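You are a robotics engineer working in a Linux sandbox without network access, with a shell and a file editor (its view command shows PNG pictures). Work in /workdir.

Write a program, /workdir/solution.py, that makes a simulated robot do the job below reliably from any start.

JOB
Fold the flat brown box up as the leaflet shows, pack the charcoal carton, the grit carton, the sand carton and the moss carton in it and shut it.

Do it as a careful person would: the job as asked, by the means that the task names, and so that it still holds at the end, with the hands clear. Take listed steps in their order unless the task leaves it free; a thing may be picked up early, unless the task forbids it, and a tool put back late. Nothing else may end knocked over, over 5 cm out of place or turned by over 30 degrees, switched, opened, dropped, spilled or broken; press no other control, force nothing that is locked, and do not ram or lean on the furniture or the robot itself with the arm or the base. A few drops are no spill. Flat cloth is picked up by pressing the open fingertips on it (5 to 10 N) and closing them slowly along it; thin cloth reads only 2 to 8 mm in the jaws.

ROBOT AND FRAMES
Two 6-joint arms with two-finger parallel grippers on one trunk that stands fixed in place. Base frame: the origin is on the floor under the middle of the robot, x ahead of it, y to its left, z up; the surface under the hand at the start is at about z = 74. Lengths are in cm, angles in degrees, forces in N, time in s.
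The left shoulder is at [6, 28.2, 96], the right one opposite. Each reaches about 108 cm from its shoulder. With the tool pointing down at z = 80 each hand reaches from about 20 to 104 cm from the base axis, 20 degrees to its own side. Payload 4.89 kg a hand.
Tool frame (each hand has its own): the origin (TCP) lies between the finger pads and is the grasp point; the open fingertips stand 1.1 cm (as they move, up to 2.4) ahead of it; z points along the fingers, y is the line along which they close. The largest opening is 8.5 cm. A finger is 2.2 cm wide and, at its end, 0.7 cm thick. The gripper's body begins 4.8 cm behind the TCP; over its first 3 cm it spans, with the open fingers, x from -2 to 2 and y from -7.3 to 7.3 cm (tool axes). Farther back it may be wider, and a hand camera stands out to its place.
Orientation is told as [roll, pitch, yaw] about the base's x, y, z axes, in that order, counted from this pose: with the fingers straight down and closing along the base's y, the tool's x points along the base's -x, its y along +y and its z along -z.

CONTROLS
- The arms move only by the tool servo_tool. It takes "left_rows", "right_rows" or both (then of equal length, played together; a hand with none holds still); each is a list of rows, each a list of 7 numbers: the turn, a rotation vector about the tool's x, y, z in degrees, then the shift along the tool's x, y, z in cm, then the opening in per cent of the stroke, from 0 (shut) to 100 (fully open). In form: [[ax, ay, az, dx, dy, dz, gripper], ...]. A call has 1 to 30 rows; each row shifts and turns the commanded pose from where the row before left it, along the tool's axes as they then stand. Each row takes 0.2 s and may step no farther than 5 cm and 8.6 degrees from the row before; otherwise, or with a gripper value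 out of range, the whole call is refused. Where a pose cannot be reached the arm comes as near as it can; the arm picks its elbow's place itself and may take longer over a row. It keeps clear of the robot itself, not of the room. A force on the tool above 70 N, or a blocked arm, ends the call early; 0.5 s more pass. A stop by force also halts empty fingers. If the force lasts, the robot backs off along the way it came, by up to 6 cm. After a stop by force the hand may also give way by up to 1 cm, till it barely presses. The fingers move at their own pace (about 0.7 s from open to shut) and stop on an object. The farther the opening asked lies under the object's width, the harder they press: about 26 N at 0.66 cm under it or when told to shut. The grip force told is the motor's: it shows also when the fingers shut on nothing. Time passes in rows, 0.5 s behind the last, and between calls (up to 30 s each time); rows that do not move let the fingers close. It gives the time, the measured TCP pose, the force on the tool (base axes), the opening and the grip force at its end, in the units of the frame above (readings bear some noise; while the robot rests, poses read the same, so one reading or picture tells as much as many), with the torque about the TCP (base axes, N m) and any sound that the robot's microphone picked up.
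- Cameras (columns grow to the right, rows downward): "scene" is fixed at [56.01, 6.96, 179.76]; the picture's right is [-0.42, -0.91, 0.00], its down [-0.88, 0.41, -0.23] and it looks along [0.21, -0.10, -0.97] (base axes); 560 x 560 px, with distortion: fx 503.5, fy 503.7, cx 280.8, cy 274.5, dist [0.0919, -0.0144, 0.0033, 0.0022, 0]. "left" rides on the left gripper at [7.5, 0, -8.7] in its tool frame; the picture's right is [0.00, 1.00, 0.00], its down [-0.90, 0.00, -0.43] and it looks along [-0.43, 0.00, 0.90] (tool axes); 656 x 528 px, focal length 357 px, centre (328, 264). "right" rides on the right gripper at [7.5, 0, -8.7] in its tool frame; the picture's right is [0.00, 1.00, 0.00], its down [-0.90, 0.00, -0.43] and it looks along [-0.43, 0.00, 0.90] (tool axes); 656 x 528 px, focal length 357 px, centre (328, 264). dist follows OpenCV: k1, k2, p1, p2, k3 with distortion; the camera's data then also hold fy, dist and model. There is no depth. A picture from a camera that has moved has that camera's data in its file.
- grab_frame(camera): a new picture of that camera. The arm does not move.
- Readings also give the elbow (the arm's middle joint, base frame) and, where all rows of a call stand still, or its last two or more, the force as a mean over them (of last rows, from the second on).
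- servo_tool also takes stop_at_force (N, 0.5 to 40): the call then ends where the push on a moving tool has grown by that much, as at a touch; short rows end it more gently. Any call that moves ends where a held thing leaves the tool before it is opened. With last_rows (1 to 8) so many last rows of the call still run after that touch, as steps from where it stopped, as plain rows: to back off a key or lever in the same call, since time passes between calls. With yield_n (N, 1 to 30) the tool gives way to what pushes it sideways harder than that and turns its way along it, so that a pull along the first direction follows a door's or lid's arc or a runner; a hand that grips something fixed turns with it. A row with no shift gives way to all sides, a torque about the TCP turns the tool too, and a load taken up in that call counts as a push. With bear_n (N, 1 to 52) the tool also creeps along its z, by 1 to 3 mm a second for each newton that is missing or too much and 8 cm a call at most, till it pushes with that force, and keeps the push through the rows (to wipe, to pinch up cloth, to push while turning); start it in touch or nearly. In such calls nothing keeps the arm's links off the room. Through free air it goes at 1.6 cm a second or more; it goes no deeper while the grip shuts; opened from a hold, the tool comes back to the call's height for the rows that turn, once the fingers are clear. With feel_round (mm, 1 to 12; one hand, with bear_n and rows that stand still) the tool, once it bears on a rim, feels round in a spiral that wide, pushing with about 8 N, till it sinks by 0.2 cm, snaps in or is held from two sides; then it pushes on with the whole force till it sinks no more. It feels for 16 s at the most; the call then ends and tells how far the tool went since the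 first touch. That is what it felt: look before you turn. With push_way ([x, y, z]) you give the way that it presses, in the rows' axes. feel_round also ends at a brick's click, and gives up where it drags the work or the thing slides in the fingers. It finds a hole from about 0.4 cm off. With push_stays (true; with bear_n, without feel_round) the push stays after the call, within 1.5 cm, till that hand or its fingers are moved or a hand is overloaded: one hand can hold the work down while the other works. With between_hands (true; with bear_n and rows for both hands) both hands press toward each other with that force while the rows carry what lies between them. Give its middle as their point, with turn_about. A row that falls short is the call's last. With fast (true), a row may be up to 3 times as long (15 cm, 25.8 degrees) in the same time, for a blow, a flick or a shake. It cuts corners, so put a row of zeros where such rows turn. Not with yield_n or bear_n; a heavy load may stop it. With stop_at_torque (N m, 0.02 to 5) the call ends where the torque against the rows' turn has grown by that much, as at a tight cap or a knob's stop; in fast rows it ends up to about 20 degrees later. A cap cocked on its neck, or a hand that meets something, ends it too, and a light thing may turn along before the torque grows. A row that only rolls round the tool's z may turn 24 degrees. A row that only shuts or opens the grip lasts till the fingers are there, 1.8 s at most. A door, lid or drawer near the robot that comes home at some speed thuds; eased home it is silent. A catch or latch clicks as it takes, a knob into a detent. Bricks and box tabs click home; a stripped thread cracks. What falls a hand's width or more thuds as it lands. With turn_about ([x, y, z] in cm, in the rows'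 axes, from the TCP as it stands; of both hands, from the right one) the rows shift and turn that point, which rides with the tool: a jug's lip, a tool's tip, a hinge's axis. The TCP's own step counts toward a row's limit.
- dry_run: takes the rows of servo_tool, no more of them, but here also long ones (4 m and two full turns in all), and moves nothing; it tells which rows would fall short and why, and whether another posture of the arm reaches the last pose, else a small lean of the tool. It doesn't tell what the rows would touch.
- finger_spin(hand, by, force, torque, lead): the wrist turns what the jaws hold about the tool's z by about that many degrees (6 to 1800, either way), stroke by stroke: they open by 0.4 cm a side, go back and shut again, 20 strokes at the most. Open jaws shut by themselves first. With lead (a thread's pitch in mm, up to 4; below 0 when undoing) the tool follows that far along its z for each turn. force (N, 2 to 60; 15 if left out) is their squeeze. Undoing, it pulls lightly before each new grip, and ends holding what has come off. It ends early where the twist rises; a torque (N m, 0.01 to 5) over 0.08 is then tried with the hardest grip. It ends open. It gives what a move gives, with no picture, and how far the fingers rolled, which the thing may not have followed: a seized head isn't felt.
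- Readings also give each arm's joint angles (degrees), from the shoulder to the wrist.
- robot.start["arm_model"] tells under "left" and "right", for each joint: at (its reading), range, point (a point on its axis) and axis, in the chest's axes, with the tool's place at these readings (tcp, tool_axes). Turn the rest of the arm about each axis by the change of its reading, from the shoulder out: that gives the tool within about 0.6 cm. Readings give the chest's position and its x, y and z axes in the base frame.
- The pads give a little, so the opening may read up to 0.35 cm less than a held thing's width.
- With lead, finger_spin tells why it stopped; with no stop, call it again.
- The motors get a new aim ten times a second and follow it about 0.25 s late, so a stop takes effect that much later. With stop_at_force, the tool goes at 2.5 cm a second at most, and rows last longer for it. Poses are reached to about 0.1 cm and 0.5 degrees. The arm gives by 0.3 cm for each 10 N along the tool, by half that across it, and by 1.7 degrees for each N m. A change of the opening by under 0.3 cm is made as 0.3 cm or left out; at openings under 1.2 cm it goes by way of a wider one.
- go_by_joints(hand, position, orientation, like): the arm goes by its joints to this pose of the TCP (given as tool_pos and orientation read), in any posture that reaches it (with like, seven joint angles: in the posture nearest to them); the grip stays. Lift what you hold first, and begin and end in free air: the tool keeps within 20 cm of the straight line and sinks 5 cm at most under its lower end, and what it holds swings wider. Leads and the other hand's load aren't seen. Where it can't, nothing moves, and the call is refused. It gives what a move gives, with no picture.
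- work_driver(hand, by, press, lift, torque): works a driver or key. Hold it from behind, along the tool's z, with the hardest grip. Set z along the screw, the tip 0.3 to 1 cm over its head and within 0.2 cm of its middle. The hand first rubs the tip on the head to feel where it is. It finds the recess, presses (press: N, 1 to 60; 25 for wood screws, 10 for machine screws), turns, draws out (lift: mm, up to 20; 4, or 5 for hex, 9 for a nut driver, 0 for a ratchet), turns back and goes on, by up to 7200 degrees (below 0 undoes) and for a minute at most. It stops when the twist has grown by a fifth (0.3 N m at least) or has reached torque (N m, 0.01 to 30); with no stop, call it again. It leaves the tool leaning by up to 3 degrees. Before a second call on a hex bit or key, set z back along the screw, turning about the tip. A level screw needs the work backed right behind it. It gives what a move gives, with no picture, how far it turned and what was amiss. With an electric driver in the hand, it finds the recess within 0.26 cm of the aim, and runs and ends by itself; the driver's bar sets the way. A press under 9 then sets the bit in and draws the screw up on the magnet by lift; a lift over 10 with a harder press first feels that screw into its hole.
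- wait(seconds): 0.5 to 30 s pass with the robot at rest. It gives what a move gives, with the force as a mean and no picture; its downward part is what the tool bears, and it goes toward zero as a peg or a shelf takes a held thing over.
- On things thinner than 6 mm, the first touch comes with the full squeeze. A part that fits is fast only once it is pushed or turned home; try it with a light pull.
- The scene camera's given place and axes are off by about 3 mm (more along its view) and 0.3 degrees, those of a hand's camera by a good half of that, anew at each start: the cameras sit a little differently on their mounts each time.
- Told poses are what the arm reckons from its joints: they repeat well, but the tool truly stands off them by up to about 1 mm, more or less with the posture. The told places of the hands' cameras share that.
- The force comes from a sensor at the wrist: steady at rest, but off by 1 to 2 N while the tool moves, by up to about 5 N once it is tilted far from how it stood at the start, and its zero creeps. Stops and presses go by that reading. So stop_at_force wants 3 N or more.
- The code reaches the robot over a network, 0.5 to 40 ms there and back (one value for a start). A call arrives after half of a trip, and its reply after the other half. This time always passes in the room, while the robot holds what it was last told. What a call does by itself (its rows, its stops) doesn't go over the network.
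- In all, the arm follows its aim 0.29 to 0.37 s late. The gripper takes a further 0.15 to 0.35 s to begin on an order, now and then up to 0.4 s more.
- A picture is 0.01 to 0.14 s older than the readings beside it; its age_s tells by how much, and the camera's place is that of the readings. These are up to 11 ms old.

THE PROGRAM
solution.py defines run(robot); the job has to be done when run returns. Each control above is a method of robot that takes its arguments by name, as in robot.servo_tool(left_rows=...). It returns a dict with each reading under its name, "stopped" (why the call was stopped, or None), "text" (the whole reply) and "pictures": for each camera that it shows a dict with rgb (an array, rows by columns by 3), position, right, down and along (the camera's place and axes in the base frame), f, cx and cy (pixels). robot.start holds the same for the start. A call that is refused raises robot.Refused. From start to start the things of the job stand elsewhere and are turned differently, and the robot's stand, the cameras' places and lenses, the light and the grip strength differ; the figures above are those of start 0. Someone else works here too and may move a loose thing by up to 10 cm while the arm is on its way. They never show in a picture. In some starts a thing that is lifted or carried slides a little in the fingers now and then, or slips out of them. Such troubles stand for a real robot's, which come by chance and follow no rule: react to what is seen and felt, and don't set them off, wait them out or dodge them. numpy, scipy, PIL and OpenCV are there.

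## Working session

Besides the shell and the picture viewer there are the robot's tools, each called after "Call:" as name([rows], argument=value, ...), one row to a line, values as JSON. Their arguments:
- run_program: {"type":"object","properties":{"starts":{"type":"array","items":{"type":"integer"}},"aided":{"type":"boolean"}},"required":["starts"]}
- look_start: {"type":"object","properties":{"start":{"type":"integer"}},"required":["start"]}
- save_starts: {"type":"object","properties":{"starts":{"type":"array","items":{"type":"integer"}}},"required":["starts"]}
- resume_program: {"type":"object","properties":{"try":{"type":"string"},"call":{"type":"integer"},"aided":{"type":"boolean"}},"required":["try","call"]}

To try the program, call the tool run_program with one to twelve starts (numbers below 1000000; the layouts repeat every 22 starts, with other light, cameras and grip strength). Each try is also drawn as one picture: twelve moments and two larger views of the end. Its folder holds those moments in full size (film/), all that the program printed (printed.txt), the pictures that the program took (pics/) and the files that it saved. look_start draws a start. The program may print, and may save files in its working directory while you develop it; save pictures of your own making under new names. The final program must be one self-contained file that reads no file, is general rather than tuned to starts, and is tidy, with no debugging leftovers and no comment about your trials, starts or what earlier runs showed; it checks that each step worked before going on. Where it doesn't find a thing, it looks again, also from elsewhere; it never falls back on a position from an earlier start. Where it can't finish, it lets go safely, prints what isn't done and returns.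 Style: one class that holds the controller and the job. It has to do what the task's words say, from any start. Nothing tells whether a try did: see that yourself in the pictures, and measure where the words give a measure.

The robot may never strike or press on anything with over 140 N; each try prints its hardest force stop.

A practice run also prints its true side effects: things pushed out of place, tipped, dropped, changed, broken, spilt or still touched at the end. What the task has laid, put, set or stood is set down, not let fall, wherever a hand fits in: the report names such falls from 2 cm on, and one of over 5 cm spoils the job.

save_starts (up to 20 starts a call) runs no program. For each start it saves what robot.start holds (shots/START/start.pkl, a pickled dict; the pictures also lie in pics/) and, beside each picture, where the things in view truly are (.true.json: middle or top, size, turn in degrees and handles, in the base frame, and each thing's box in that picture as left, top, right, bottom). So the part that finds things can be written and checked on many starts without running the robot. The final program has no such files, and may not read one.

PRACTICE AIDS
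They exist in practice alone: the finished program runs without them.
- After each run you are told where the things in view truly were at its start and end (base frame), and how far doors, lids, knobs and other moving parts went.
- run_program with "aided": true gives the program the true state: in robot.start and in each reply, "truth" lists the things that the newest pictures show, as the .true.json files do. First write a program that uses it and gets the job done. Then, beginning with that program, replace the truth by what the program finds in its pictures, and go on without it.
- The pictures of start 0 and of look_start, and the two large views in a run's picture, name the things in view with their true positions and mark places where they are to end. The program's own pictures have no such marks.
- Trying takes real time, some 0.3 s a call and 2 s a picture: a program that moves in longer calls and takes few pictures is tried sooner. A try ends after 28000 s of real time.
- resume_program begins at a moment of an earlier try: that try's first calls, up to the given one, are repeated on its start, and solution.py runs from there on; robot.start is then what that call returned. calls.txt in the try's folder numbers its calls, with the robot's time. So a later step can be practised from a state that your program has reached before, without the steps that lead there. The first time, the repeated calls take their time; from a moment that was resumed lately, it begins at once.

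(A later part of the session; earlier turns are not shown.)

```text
Setback: the right hand was held up (stopped in row 5 (left hand): the force on the tool passed its limit at 70 N (the readings are from after the stop); the commanded pose is now the measured one).
The box is folded, packed and shut.

start 1121: the program ran to its end; ended at 473 s after 234 calls; force stops 0; side effects: none; picture: runs/073_start1121/film.png
truly, at the start (base frame, cm): flat brown box middle [81.3, -23.6, 74.1], turned 179.0 degrees; charcoal carton middle [81.1, 16.0, 75.0], turned -110.0 degrees; flat brown box inside top [81.3, -23.7, 74.3], turned 179.0 degrees; grit carton middle [74.2, 5.7, 75.0], turned 140.0 degrees; sand carton middle [101.5, 10.6, 75.0], turned 119.0 degrees; moss carton middle [88.4, 5.2, 75.0], turned -83.0 degrees; corner post middle [81.8, 31.5, 81.9], turned -90.0 degrees; finial middle [68.2, 28.4, 75.4], turned -90.0 degrees; finial middle [68.2, 33.0, 75.4], turned -90.0 degrees; finial middle [72.8, 28.4, 75.4], turned -90.0 degrees; finial middle [72.8, 33.0, 75.4], turned -90.0 degrees; flat brown box right side middle [70.0, -23.4, 74.1], turned to -0.0 degrees (shut 90.0, open 0.0); corner post middle [86.4, 31.5, 81.9], turned -90.0 degrees; flat brown box right back ear middle [69.8, -34.6, 74.1], turned to 0.0 degrees (shut 90.0, open 0.0); flat brown box right front ear middle [70.2, -12.1, 74.1], turned to -0.0 degrees (shut 90.0, open 0.0); corner post middle [91.0, 31.5, 81.9], turned -90.0 degrees
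truly, at the end (base frame, cm): flat brown box middle [70.2, -12.7, 74.1], turned -180.0 degrees; flat brown box lid middle [70.2, -13.4, 79.6], turned to 91.5 degrees (shut 90.0, open 0.0); flat brown box wall top middle [70.2, -4.3, 79.5], turned to 86.1 degrees (shut 90.0, open 0.0); flat brown box right lid wing middle [62.0, -13.1, 77.5], turned to 90.3 degrees (shut 90.0, open 0.0); flat brown box right side middle [61.6, -12.7, 76.8], turned to 90.1 degrees (shut 90.0, open 0.0); flat brown box lid flap middle [70.2, -5.2, 77.5], turned to 88.1 degrees (shut 90.0, open 0.0); flat brown box back wall middle [70.3, -21.5, 76.8], turned to 87.5 degrees (shut 90.0, open 0.0); flat brown box right back ear middle [64.6, -21.1, 76.8], turned to 89.5 degrees (shut 90.0, open 0.0); flat brown box left lid wing middle [78.4, -13.0, 77.5], turned to 91.6 degrees (shut 90.0, open 0.0); flat brown box inner wall middle [70.2, -4.7, 76.9], turned to 93.1 degrees (shut 90.0, open 0.0); flat brown box front wall middle [70.2, -4.0, 76.8], turned to 89.5 degrees (shut 90.0, open 0.0); flat brown box right front ear middle [64.5, -4.4, 76.8], turned to 89.6 degrees (shut 90.0, open 0.0); flat brown box left side middle [78.9, -12.7, 76.8], turned to 90.1 degrees (shut 90.0, open 0.0); leaflet middle [110.0, -29.6, 87.3], turned -87.0 degrees
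truly, parts that move: flat brown box right side turns from 90 (shut) to 0 (open) degrees: -0 at the start, -0.2 to 161.3 on the way, 90.1 at the end; flat brown box right back ear turns from 90 (shut) to 0 (open) degrees: 0 at the start, -78.8 to 166.5 on the way, 89.5 at the end; flat brown box right front ear turns from 90 (shut) to 0 (open) degrees: -0 at the start, -78.9 to 166.9 on the way, 89.6 at the end; flat brown box back wall turns from 90 (shut) to 0 (open) degrees: -0 at the start, -0.1 to 90.8 on the way, 87.5 at the end; flat brown box right lid wing turns from 90 (shut) to 0 (open) degrees: 0 at the start, -0.1 to 168.3 on the way, 90.3 at the end; flat brown box lid turns from 90 (shut) to 0 (open) degrees: 0 at the start, -1.8 to 91.9 on the way, 91.5 at the end; flat brown box inner wall turns from 90 (shut) to 0 (open) degrees: -0 at the start, -0 to 109.4 on the way, 93.1 at the end; flat brown box wall top turns from 90 (shut) to 0 (open) degrees: -0 at the start, -0 to 98 on the way, 86.1 at the end
The box is folded, packed and shut.

start 1120: the program ran to its end; ended at 507 s after 249 calls; force stops 0; side effects: none; picture: runs/073_start1120/film.png
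truly, at the start (base frame, cm): flat brown box middle [75.9, -31.0, 74.2], turned -177.0 degrees; charcoal carton middle [63.8, -2.9, 75.0], turned -47.0 degrees; flat brown box inside top [75.9, -31.1, 74.3], turned -177.0 degrees; grit carton middle [82.0, 2.2, 75.0], turned 167.0 degrees; sand carton middle [72.8, 3.0, 75.0], turned 132.0 degrees; moss carton middle [91.8, 7.9, 75.0], turned -104.0 degrees; finial middle [68.2, 23.4, 75.4], turned -90.0 degrees; flat brown box right side middle [64.6, -31.6, 74.2], turned to -0.0 degrees (shut 90.0, open 0.0); flat brown box right back ear middle [65.2, -42.8, 74.2], turned to -0.0 degrees (shut 90.0, open 0.0); finial middle [68.2, 28.0, 75.4], turned -90.0 degrees; finial middle [72.8, 23.4, 75.4], turned -90.0 degrees; flat brown box right front ear middle [63.9, -20.4, 74.2], turned to 0.0 degrees (shut 90.0, open 0.0); finial middle [72.8, 28.0, 75.4], turned -90.0 degrees; corner post middle [81.8, 26.5, 81.9], turned -90.0 degrees; flat brown box right lid wing middle [66.9, -54.0, 74.1], turned to -0.0 degrees (shut 90.0, open 0.0); flat brown box back wall middle [76.5, -42.3, 74.2], turned to -0.1 degrees (shut 90.0, open 0.0)
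truly, at the end (base frame, cm): flat brown box middle [69.8, -13.2, 74.1], turned -176.0 degrees; flat brown box lid middle [69.8, -13.9, 79.6], turned to 91.4 degrees (shut 90.0, open 0.0); flat brown box wall top middle [69.2, -4.9, 79.5], turned to 87.4 degrees (shut 90.0, open 0.0); flat brown box right lid wing middle [61.7, -14.1, 77.5], turned to 91.2 degrees (shut 90.0, open 0.0); flat brown box right side middle [61.2, -13.8, 76.8], turned to 90.0 degrees (shut 90.0, open 0.0); flat brown box lid flap middle [69.3, -5.7, 77.6], turned to 88.2 degrees (shut 90.0, open 0.0); flat brown box back wall middle [70.4, -22.0, 76.8], turned to 87.5 degrees (shut 90.0, open 0.0); flat brown box right back ear middle [64.7, -21.9, 76.8], turned to 89.5 degrees (shut 90.0, open 0.0); flat brown box left lid wing middle [77.9, -13.0, 77.5], turned to 92.2 degrees (shut 90.0, open 0.0); flat brown box inner wall middle [69.2, -5.3, 76.9], turned to 91.8 degrees (shut 90.0, open 0.0); flat brown box front wall middle [69.2, -4.5, 76.8], turned to 89.5 degrees (shut 90.0, open 0.0); flat brown box right front ear middle [63.5, -5.3, 76.8], turned to 89.6 degrees (shut 90.0, open 0.0); flat brown box left side middle [78.4, -12.6, 76.8], turned to 90.2 degrees (shut 90.0, open 0.0); finial middle [72.8, 23.4, 75.4], turned -90.0 degrees
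truly, parts that move: flat brown box right side turns from 90 (shut) to 0 (open) degrees: -0 at the start, -0.4 to 161.5 on the way, 90 at the end; flat brown box right back ear turns from 90 (shut) to 0 (open) degrees: -0 at the start, -78.9 to 166.1 on the way, 89.5 at the end; flat brown box right front ear turns from 90 (shut) to 0 (open) degrees: 0 at the start, -78.9 to 164.9 on the way, 89.6 at the end; flat brown box right lid wing turns from 90 (shut) to 0 (open) degrees: -0 at the start, -0 to 169.4 on the way, 91.2 at the end; flat brown box back wall turns from 90 (shut) to 0 (open) degrees: -0.1 at the start, -0.1 to 90.6 on the way, 87.5 at the end; flat brown box left side turns from 90 (shut) to 0 (open) degrees: -0 at the start, -0 to 161.2 on the way, 90.2 at the end; flat brown box left back ear turns from 90 (shut) to 0 (open) degrees: -0 at the start, -78.9 to 168.2 on the way, 89.3 at the end; flat brown box inner wall turns from 90 (shut) to 0 (open) degrees: 0 at the start, 0 to 109.2 on the way, 91.8 at the end
The box is folded, packed and shut.

start 1105: the program ran to its end; ended at 499 s after 251 calls; force stops 0; side effects: none; picture: runs/073_start1105/film.png
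truly, at the start (base frame, cm): flat brown box middle [79.3, -21.8, 74.1], turned 166.0 degrees; charcoal carton middle [70.5, 16.5, 75.0], turned 89.0 degrees; flat brown box inside top [79.2, -22.0, 74.3], turned 166.0 degrees; grit carton middle [64.4, -5.0, 75.0], turned -106.0 degrees; sand carton middle [87.1, 12.6, 75.0], turned -29.0 degrees; moss carton middle [76.8, 4.1, 75.0], turned 129.0 degrees; finial middle [68.2, 23.4, 75.4], turned -90.0 degrees; finial middle [68.2, 28.0, 75.4], turned -90.0 degrees; flat brown box right lid wing middle [64.0, -41.3, 74.1], turned to 0.0 degrees (shut 90.0, open 0.0); finial middle [72.8, 23.4, 75.4], turned -90.0 degrees; flat brown box right back ear middle [65.6, -30.1, 74.1], turned to 0.0 degrees (shut 90.0, open 0.0); finial middle [72.8, 28.0, 75.4], turned -90.0 degrees; flat brown box lid middle [74.1, -43.3, 74.1], turned to 0.0 degrees (shut 90.0, open 0.0); corner post middle [81.8, 26.5, 81.9], turned -90.0 degrees; flat brown box back wall middle [76.6, -32.8, 74.1], turned to -0.0 degrees (shut 90.0, open 0.0); flat brown box lid flap middle [71.7, -53.4, 74.1], turned to 0.0 degrees (shut 90.0, open 0.0)
truly, at the end (base frame, cm): flat brown box middle [69.7, -13.9, 74.1], turned -175.0 degrees; flat brown box lid middle [69.7, -14.6, 79.6], turned to 91.2 degrees (shut 90.0, open 0.0); flat brown box wall top middle [69.0, -5.6, 79.5], turned to 87.4 degrees (shut 90.0, open 0.0); flat brown box right lid wing middle [61.5, -14.9, 77.6], turned to 90.8 degrees (shut 90.0, open 0.0); flat brown box right side middle [61.0, -14.6, 76.8], turned to 90.3 degrees (shut 90.0, open 0.0); flat brown box lid flap middle [69.1, -6.4, 77.6], turned to 88.3 degrees (shut 90.0, open 0.0); flat brown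 box back wall middle [70.4, -22.6, 76.8], turned to 87.6 degrees (shut 90.0, open 0.0); flat brown box right back ear middle [64.6, -22.6, 76.8], turned to 89.9 degrees (shut 90.0, open 0.0); flat brown box left lid wing middle [77.8, -13.6, 77.6], turned to 91.9 degrees (shut 90.0, open 0.0); flat brown box inner wall middle [69.0, -6.0, 76.9], turned to 91.8 degrees (shut 90.0, open 0.0); flat brown box front wall middle [69.0, -5.2, 76.8], turned to 89.5 degrees (shut 90.0, open 0.0); flat brown box right front ear middle [63.3, -6.0, 76.8], turned to 89.6 degrees (shut 90.0, open 0.0); flat brown box left side middle [78.3, -13.2, 76.8], turned to 90.3 degrees (shut 90.0, open 0.0); leaflet middle [111.6, -29.3, 87.3], turned -80.0 degrees
truly, parts that move: flat brown box right lid wing turns from 90 (shut) to 0 (open) degrees: 0 at the start, 0 to 169 on the way, 90.8 at the end; flat brown box right back ear turns from 90 (shut) to 0 (open) degrees: 0 at the start, -78.9 to 166.1 on the way, 89.9 at the end; flat brown box lid turns from 90 (shut) to 0 (open) degrees: 0 at the start, -2.1 to 91.7 on the way, 91.2 at the end; flat brown box back wall turns from 90 (shut) to 0 (open) degrees: -0 at the start, -0.2 to 91.1 on the way, 87.6 at the end; flat brown box lid flap turns from 90 (shut) to 0 (open) degrees: 0 at the start, 0 to 154.9 on the way, 88.3 at the end; flat brown box left back ear turns from 90 (shut) to 0 (open) degrees: 0 at the start, -78.8 to 168.5 on the way, 89.8 at the end; flat brown box right front ear turns from 90 (shut) to 0 (open) degrees: -0 at the start, -78.8 to 166 on the way, 89.6 at the end; flat brown box inner wall turns from 90 (shut) to 0 (open) degrees: -0 at the start, -0.5 to 109.8 on the way, 91.8 at the end
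The box is folded, packed and shut.

start 1109: the program ran to its end; ended at 480 s after 231 calls; force stops 0; side effects: none; picture: runs/073_start1109/film.png
truly, at the start (base frame, cm): flat brown box middle [82.4, -18.9, 74.2], turned 178.0 degrees; charcoal carton middle [65.5, 31.4, 75.0], turned 60.0 degrees; flat brown box inside top [82.4, -19.1, 74.3], turned 178.0 degrees; grit carton middle [74.0, 20.6, 75.0], turned 60.0 degrees; sand carton middle [67.1, 1.4, 75.0], turned 22.0 degrees; moss carton middle [82.6, 22.4, 75.0], turned -56.0 degrees; finial middle [68.2, 38.4, 75.4], turned -90.0 degrees; finial middle [68.2, 43.0, 75.4], turned -90.0 degrees; finial middle [72.8, 38.4, 75.4], turned -90.0 degrees; flat brown box right side middle [71.1, -18.5, 74.2], turned to -0.0 degrees (shut 90.0, open 0.0); flat brown box right back ear middle [70.7, -29.7, 74.2], turned to -0.0 degrees (shut 90.0, open 0.0); finial middle [72.8, 43.0, 75.4], turned -90.0 degrees; corner post middle [81.8, 41.5, 81.9], turned -90.0 degrees; flat brown box right front ear middle [71.5, -7.3, 74.2], turned to 0.0 degrees (shut 90.0, open 0.0); flat brown box right lid wing middle [71.4, -41.0, 74.1], turned to -0.0 degrees (shut 90.0, open 0.0); flat brown box back wall middle [82.0, -30.2, 74.2], turned to -0.1 degrees (shut 90.0, open 0.0)
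truly, at the end (base frame, cm): flat brown box middle [69.3, -13.6, 74.1], turned -175.0 degrees; flat brown box lid middle [69.4, -14.3, 79.7], turned to 90.9 degrees (shut 90.0, open 0.0); flat brown box right lid wing middle [61.1, -14.6, 77.6], turned to 88.8 degrees (shut 90.0, open 0.0); flat brown box wall top middle [68.6, -5.3, 79.5], turned to 88.7 degrees (shut 90.0, open 0.0); flat brown box right side middle [60.7, -14.3, 76.8], turned to 90.0 degrees (shut 90.0, open 0.0); flat brown box lid flap middle [68.7, -6.1, 77.7], turned to 88.6 degrees (shut 90.0, open 0.0); flat brown box back wall middle [70.0, -22.3, 76.8], turned to 87.5 degrees (shut 90.0, open 0.0); flat brown box right back ear middle [64.3, -22.4, 76.8], turned to 89.5 degrees (shut 90.0, open 0.0); flat brown box left lid wing middle [77.5, -13.2, 77.6], turned to 89.9 degrees (shut 90.0, open 0.0); flat brown box inner wall middle [68.7, -5.6, 76.9], turned to 90.5 degrees (shut 90.0, open 0.0); flat brown box front wall middle [68.6, -4.9, 76.8], turned to 89.5 degrees (shut 90.0, open 0.0); flat brown box right front ear middle [62.9, -5.7, 76.8], turned to 89.6 degrees (shut 90.0, open 0.0); flat brown box left side middle [77.9, -12.9, 76.8], turned to 89.9 degrees (shut 90.0, open 0.0)
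truly, parts that move: flat brown box right side turns from 90 (shut) to 0 (open) degrees: -0 at the start, -0.2 to 161.3 on the way, 90 at the end; flat brown box right back ear turns from 90 (shut) to 0 (open) degrees: -0 at the start, -78.9 to 164.9 on the way, 89.5 at the end; flat brown box right front ear turns from 90 (shut) to 0 (open) degrees: 0 at the start, -78.8 to 168.5 on the way, 89.6 at the end; flat brown box right lid wing turns from 90 (shut) to 0 (open) degrees: -0 at the start, -0 to 166.1 on the way, 88.8 at the end; flat brown box back wall turns from 90 (shut) to 0 (open) degrees: -0.1 at the start, -0.2 to 90.9 on the way, 87.5 at the end; flat brown box lid turns from 90 (shut) to 0 (open) degrees: 0.1 at the start, -2 to 91.4 on the way, 90.9 at the end; flat brown box inner wall turns from 90 (shut) to 0 (open) degrees: 0 at the start, -0.5 to 109.4 on the way, 90.5 at the end; flat brown box lid flap turns from 90 (shut) to 0 (open) degrees: -0 at the start, -0 to 153.1 on the way, 88.6 at the end
The box is folded, packed and shut.

start 1110: the program ran to its end; ended at 490 s after 236 calls; force stops 0; side effects: none; picture: runs/073_start1110/film.png
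truly, at the start (base frame, cm): flat brown box middle [80.1, -17.9, 74.2], turned 179.0 degrees; charcoal carton middle [80.5, 20.7, 75.0], turned -110.0 degrees; flat brown box inside top [80.1, -18.1, 74.3], turned 179.0 degrees; grit carton middle [78.0, 6.9, 75.0], turned 168.0 degrees; sand carton middle [65.0, 9.1, 75.0], turned -124.0 degrees; moss carton middle [99.7, 16.5, 75.0], turned -89.0 degrees; finial middle [68.2, 33.4, 75.4], turned -90.0 degrees; finial middle [68.2, 38.0, 75.4], turned -90.0 degrees; finial middle [72.8, 33.4, 75.4], turned -90.0 degrees; finial middle [72.8, 38.0, 75.4], turned -90.0 degrees; flat brown box right side middle [68.8, -17.8, 74.2], turned to -0.0 degrees (shut 90.0, open 0.0); corner post middle [81.8, 36.5, 81.9], turned -90.0 degrees; flat brown box right back ear middle [68.7, -29.0, 74.2], turned to -0.0 degrees (shut 90.0, open 0.0); flat brown box right front ear middle [69.0, -6.5, 74.2], turned to 0.0 degrees (shut 90.0, open 0.0); corner post middle [86.4, 36.5, 81.9], turned -90.0 degrees; flat brown box right lid wing middle [69.6, -40.2, 74.1], turned to -0.0 degrees (shut 90.0, open 0.0)
truly, at the end (base frame, cm): flat brown box middle [70.1, -11.6, 74.1], turned -179.0 degrees; flat brown box lid middle [70.1, -12.3, 79.6], turned to 91.4 degrees (shut 90.0, open 0.0); flat brown box wall top middle [70.0, -3.2, 79.5], turned to 89.4 degrees (shut 90.0, open 0.0); flat brown box right lid wing middle [61.9, -12.0, 77.5], turned to 90.1 degrees (shut 90.0, open 0.0); flat brown box right side middle [61.4, -11.7, 76.8], turned to 90.3 degrees (shut 90.0, open 0.0); flat brown box lid flap middle [70.0, -4.1, 77.5], turned to 88.2 degrees (shut 90.0, open 0.0); flat brown box back wall middle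 [70.1, -20.4, 76.8], turned to 87.5 degrees (shut 90.0, open 0.0); flat brown box right back ear middle [64.4, -20.0, 76.8], turned to 89.5 degrees (shut 90.0, open 0.0); flat brown box left lid wing middle [78.2, -11.8, 77.5], turned to 91.8 degrees (shut 90.0, open 0.0); flat brown box inner wall middle [70.0, -3.6, 76.8], turned to 89.8 degrees (shut 90.0, open 0.0); flat brown box front wall middle [70.0, -2.9, 76.8], turned to 89.5 degrees (shut 90.0, open 0.0); flat brown box right front ear middle [64.3, -3.3, 76.8], turned to 89.6 degrees (shut 90.0, open 0.0); flat brown box left side middle [78.7, -11.5, 76.8], turned to 90.1 degrees (shut 90.0, open 0.0); leaflet middle [104.9, -13.8, 87.3], turned -87.0 degrees
truly, parts that move: flat brown box right side turns from 90 (shut) to 0 (open) degrees: -0 at the start, -0.2 to 161.2 on the way, 90.3 at the end; flat brown box right back ear turns from 90 (shut) to 0 (open) degrees: -0 at the start, -78.9 to 165.6 on the way, 89.5 at the end; flat brown box right front ear turns from 90 (shut) to 0 (open) degrees: 0 at the start, -78.8 to 166.1 on the way, 89.6 at the end; flat brown box right lid wing turns from 90 (shut) to 0 (open) degrees: -0 at the start, -0 to 167.6 on the way, 90.1 at the end; flat brown box lid turns from 90 (shut) to 0 (open) degrees: 0.1 at the start, -1.8 to 91.9 on the way, 91.4 at the end; flat brown box back wall turns from 90 (shut) to 0 (open) degrees: -0.1 at the start, -0.2 to 90.7 on the way, 87.5 at the end; flat brown box inner wall turns from 90 (shut) to 0 (open) degrees: 0 at the start, 0 to 98.3 on the way, 89.8 at the end; flat brown box wall top turns from 90 (shut) to 0 (open) degrees: -0 at the start, -0 to 98.3 on the way, 89.4 at the end
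The box is folded, packed and shut.

start 1112: the program ran to its end; ended at 498 s after 237 calls; force stops 0; side effects: none; picture: runs/073_start1112/film.png
truly, at the start (base frame, cm): flat brown box middle [75.6, -23.9, 74.1], turned -152.0 degrees; charcoal carton middle [76.5, 4.8, 75.0], turned 45.0 degrees; flat brown box inside top [75.6, -24.0, 74.3], turned -152.0 degrees; grit carton middle [89.1, 4.7, 75.0], turned -86.0 degrees; sand carton middle [76.5, 17.3, 75.0], turned 6.0 degrees; moss carton middle [97.2, -3.9, 75.0], turned 22.0 degrees; flat brown box right side middle [65.6, -29.2, 74.1], turned to 0.0 degrees (shut 90.0, open 0.0); flat brown box right front ear middle [60.3, -19.3, 74.1], turned to -0.0 degrees (shut 90.0, open 0.0); finial middle [68.2, 23.4, 75.4], turned -90.0 degrees; finial middle [68.2, 28.0, 75.4], turned -90.0 degrees; flat brown box right back ear middle [70.9, -39.1, 74.1], turned to 0.0 degrees (shut 90.0, open 0.0); flat brown box front wall middle [70.2, -13.9, 74.1], turned to -0.0 degrees (shut 90.0, open 0.0); finial middle [72.8, 23.4, 75.4], turned -90.0 degrees; finial middle [72.8, 28.0, 75.4], turned -90.0 degrees; flat brown box wall top middle [68.8, -11.2, 74.1], turned to -0.0 degrees (shut 90.0, open 0.0); flat brown box inner wall middle [67.4, -8.6, 74.1], turned to -0.0 degrees (shut 90.0, open 0.0)
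truly, at the end (base frame, cm): flat brown box middle [69.8, -13.6, 74.1], turned -175.0 degrees; flat brown box lid middle [69.9, -14.4, 79.6], turned to 91.3 degrees (shut 90.0, open 0.0); flat brown box wall top middle [69.2, -5.3, 79.5], turned to 87.9 degrees (shut 90.0, open 0.0); flat brown box right lid wing middle [61.7, -14.6, 77.6], turned to 90.6 degrees (shut 90.0, open 0.0); flat brown box right side middle [61.2, -14.3, 76.8], turned to 90.0 degrees (shut 90.0, open 0.0); flat brown box lid flap middle [69.2, -6.1, 77.6], turned to 88.3 degrees (shut 90.0, open 0.0); flat brown box back wall middle [70.6, -22.4, 76.8], turned to 87.5 degrees (shut 90.0, open 0.0); flat brown box right back ear middle [64.8, -22.4, 76.8], turned to 89.5 degrees (shut 90.0, open 0.0); flat brown box left lid wing middle [78.0, -13.3, 77.6], turned to 91.9 degrees (shut 90.0, open 0.0); flat brown box inner wall middle [69.2, -5.7, 76.9], turned to 91.3 degrees (shut 90.0, open 0.0); flat brown box front wall middle [69.1, -5.0, 76.8], turned to 89.5 degrees (shut 90.0, open 0.0); flat brown box right front ear middle [63.5, -5.8, 76.8], turned to 89.6 degrees (shut 90.0, open 0.0); flat brown box left side middle [78.5, -12.9, 76.8], turned to 90.1 degrees (shut 90.0, open 0.0); finial middle [68.2, 23.4, 75.4], turned -90.0 degrees; finial middle [72.8, 23.4, 75.4], turned -90.0 degrees
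truly, parts that move: flat brown box right side turns from 90 (shut) to 0 (open) degrees: 0 at the start, -0.3 to 161.3 on the way, 90 at the end; flat brown box right front ear turns from 90 (shut) to 0 (open) degrees: -0 at the start, -78.9 to 166.3 on the way, 89.6 at the end; flat brown box right back ear turns from 90 (shut) to 0 (open) degrees: 0 at the start, -78.9 to 166.1 on the way, 89.5 at the end; flat brown box front wall turns from 90 (shut) to 0 (open) degrees: -0 at the start, -0 to 90.6 on the way, 89.5 at the end; flat brown box wall top turns from 90 (shut) to 0 (open) degrees: -0 at the start, -0 to 98 on the way, 87.9 at the end; flat brown box inner wall turns from 90 (shut) to 0 (open) degrees: -0 at the start, -0 to 109.4 on the way, 91.3 at the end; flat brown box back wall turns from 90 (shut) to 0 (open) degrees: -0 at the start, -0.4 to 91.2 on the way, 87.5 at the end; flat brown box right lid wing turns from 90 (shut) to 0 (open) degrees: 0 at the start, 0 to 168.7 on the way, 90.6 at the end
The box is folded, packed and shut.

start 1113: the program ran to its end; ended at 479 s after 227 calls; force stops 0; side effects: none; picture: runs/073_start1113/film.png
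truly, at the start (base frame, cm): flat brown box middle [79.4, -14.2, 74.1], turned -149.0 degrees; charcoal carton middle [89.1, 8.3, 75.0], turned 163.0 degrees; flat brown box inside top [79.4, -14.3, 74.3], turned -149.0 degrees; grit carton middle [89.1, 20.1, 75.0], turned 18.0 degrees; sand carton middle [100.5, 17.2, 75.0], turned 0.0 degrees; moss carton middle [71.9, 21.3, 75.0], turned -76.0 degrees; flat brown box right side middle [69.6, -19.9, 74.1], turned to -0.0 degrees (shut 90.0, open 0.0); flat brown box right front ear middle [63.9, -10.2, 74.1], turned to -0.0 degrees (shut 90.0, open 0.0); flat brown box right back ear middle [75.3, -29.6, 74.1], turned to 0.0 degrees (shut 90.0, open 0.0); flat brown box front wall middle [73.6, -4.4, 74.1], turned to -0.0 degrees (shut 90.0, open 0.0); flat brown box wall top middle [72.1, -1.9, 74.1], turned to -0.0 degrees (shut 90.0, open 0.0); flat brown box back wall middle [85.1, -23.9, 74.1], turned to -0.0 degrees (shut 90.0, open 0.0); flat brown box inner wall middle [70.6, 0.7, 74.1], turned to -0.0 degrees (shut 90.0, open 0.0); flat brown box right lid wing middle [81.9, -38.8, 74.1], turned to 0.0 degrees (shut 90.0, open 0.0); finial middle [68.2, 33.4, 75.4], turned -90.0 degrees; flat brown box lid middle [90.6, -33.2, 74.1], turned to 0.0 degrees (shut 90.0, open 0.0)
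truly, at the end (base frame, cm): flat brown box middle [70.0, -7.3, 74.1], turned -180.0 degrees; flat brown box lid middle [70.0, -8.0, 79.7], turned to 91.0 degrees (shut 90.0, open 0.0); flat brown box wall top middle [69.9, 1.0, 79.5], turned to 87.7 degrees (shut 90.0, open 0.0); flat brown box right lid wing middle [61.7, -7.7, 77.6], turned to 88.8 degrees (shut 90.0, open 0.0); flat brown box right side middle [61.3, -7.4, 76.8], turned to 90.3 degrees (shut 90.0, open 0.0); flat brown box lid flap middle [69.9, 0.2, 77.7], turned to 88.5 degrees (shut 90.0, open 0.0); flat brown box back wall middle [70.0, -16.1, 76.8], turned to 87.5 degrees (shut 90.0, open 0.0); flat brown box right back ear middle [64.3, -15.7, 76.8], turned to 89.5 degrees (shut 90.0, open 0.0); flat brown box left lid wing middle [78.2, -7.6, 77.6], turned to 90.6 degrees (shut 90.0, open 0.0); flat brown box inner wall middle [69.9, 0.7, 76.9], turned to 91.5 degrees (shut 90.0, open 0.0); flat brown box front wall middle [69.9, 1.4, 76.8], turned to 89.5 degrees (shut 90.0, open 0.0); flat brown box right front ear middle [64.2, 1.0, 76.8], turned to 89.6 degrees (shut 90.0, open 0.0); flat brown box left side middle [78.6, -7.3, 76.8], turned to 90.3 degrees (shut 90.0, open 0.0)
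truly, parts that move: flat brown box right side turns from 90 (shut) to 0 (open) degrees: -0 at the start, -0.4 to 161.3 on the way, 90.3 at the end; flat brown box right front ear turns from 90 (shut) to 0 (open) degrees: -0 at the start, -44.1 to 164.3 on the way, 89.6 at the end; flat brown box right back ear turns from 90 (shut) to 0 (open) degrees: 0 at the start, -78.9 to 164.2 on the way, 89.5 at the end; flat brown box front wall turns from 90 (shut) to 0 (open) degrees: -0 at the start, -0 to 90.5 on the way, 89.5 at the end; flat brown box wall top turns from 90 (shut) to 0 (open) degrees: -0 at the start, -0 to 98.3 on the way, 87.7 at the end; flat brown box back wall turns from 90 (shut) to 0 (open) degrees: -0 at the start, -0.2 to 90.9 on the way, 87.5 at the end; flat brown box inner wall turns from 90 (shut) to 0 (open) degrees: -0 at the start, -0 to 109.1 on the way, 91.5 at the end; flat brown box right lid wing turns from 90 (shut) to 0 (open) degrees: 0 at the start, 0 to 165.4 on the way, 88.8 at the end
The box is folded, packed and shut.

start 1114: the program ran to its end; ended at 483 s after 230 calls; force stops 0; side effects: none; picture: runs/073_start1114/film.png
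truly, at the start (base frame, cm): flat brown box middle [79.9, -12.8, 74.1], turned 163.0 degrees; charcoal carton middle [65.7, 4.9, 75.0], turned -163.0 degrees; flat brown box inside top [79.9, -13.0, 74.3], turned 163.0 degrees; grit carton middle [65.9, 15.0, 75.0], turned -28.0 degrees; sand carton middle [82.9, 14.9, 75.0], turned 45.0 degrees; moss carton middle [95.4, 14.9, 75.0], turned 51.0 degrees; corner post middle [81.8, 36.5, 81.9], turned -90.0 degrees; flat brown box right back ear middle [65.8, -20.2, 74.1], turned to 0.0 degrees (shut 90.0, open 0.0); corner post middle [86.4, 36.5, 81.9], turned -90.0 degrees; finial middle [68.2, 33.4, 75.4], turned -90.0 degrees; finial middle [72.8, 33.4, 75.4], turned -90.0 degrees; finial middle [68.2, 38.0, 75.4], turned -90.0 degrees; flat brown box right side middle [69.1, -9.5, 74.1], turned to -0.0 degrees (shut 90.0, open 0.0); finial middle [72.8, 38.0, 75.4], turned -90.0 degrees; flat brown box right lid wing middle [63.5, -31.2, 74.1], turned to 0.0 degrees (shut 90.0, open 0.0); corner post middle [91.0, 36.5, 81.9], turned -90.0 degrees
truly, at the end (base frame, cm): flat brown box middle [69.7, -6.1, 74.1], turned -179.0 degrees; flat brown box lid middle [69.7, -6.8, 79.6], turned to 91.5 degrees (shut 90.0, open 0.0); flat brown box wall top middle [69.6, 2.3, 79.5], turned to 88.3 degrees (shut 90.0, open 0.0); flat brown box right lid wing middle [61.5, -6.5, 77.5], turned to 90.1 degrees (shut 90.0, open 0.0); flat brown box right side middle [61.0, -6.2, 76.8], turned to 89.6 degrees (shut 90.0, open 0.0); flat brown box lid flap middle [69.6, 1.5, 77.5], turned to 88.1 degrees (shut 90.0, open 0.0); flat brown box back wall middle [69.8, -14.8, 76.8], turned to 87.5 degrees (shut 90.0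, open 0.0); flat brown box right back ear middle [64.1, -14.5, 76.8], turned to 89.5 degrees (shut 90.0, open 0.0); flat brown box left lid wing middle [77.9, -6.3, 77.5], turned to 90.8 degrees (shut 90.0, open 0.0); flat brown box inner wall middle [69.6, 1.9, 76.9], turned to 91.0 degrees (shut 90.0, open 0.0); flat brown box front wall middle [69.6, 2.6, 76.8], turned to 89.5 degrees (shut 90.0, open 0.0); flat brown box right front ear middle [63.9, 2.2, 76.8], turned to 89.6 degrees (shut 90.0, open 0.0); flat brown box left side middle [78.4, -6.0, 76.8], turned to 89.9 degrees (shut 90.0, open 0.0)
truly, parts that move: flat brown box right back ear turns from 90 (shut) to 0 (open) degrees: 0 at the start, -78.8 to 167.3 on the way, 89.5 at the end; flat brown box right side turns from 90 (shut) to 0 (open) degrees: -0 at the start, -0.4 to 161.1 on the way, 89.6 at the end; flat brown box right lid wing turns from 90 (shut) to 0 (open) degrees: 0 at the start, -0.2 to 167.6 on the way, 90.1 at the end; flat brown box lid turns from 90 (shut) to 0 (open) degrees: 0 at the start, -2 to 91.8 on the way, 91.5 at the end; flat brown box right front ear turns from 90 (shut) to 0 (open) degrees: -0 at the start, -78.9 to 165 on the way, 89.6 at the end; flat brown box lid flap turns from 90 (shut) to 0 (open) degrees: 0 at the start, 0 to 153 on the way, 88.1 at the end; flat brown box left lid wing turns from 90 (shut) to 0 (open) degrees: 0 at the start, 0 to 168.8 on the way, 90.8 at the end; flat brown box inner wall turns from 90 (shut) to 0 (open) degrees: -0 at the start, -0 to 99.8 on the way, 91 at the end
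The box is folded, packed and shut.
```

```bash
cd /workdir && ls && ls dev && wc -l solution.py && cmp solution.py dev/final_v1.py && echo same
```

```text
__pycache__
dev
pics
runs
shots
solution.py
start0
a.png
allmock.sh
b.png
bak12
cl.sh
common.py
cr.py
cset.pkl
cset.py
ct.pkl
ct.py
data.py
dbg.py
e.py
ed.py
final_v1.py
head1.txt
head2.txt
head3.txt
kin.py
last.sh
leaf.png
m0.png
m1.png
m2.png
m3.png
mk.sh
mock.py
mont.py
old
p1.py
p2.py
p3.py
p4.py
p5.py
p6.py
p7.py
r.png
res.py
show.py
sm.sh
t.py
tab.py
vt.py
x1.py
x2.py
x3.py
1121 solution.py
same
```

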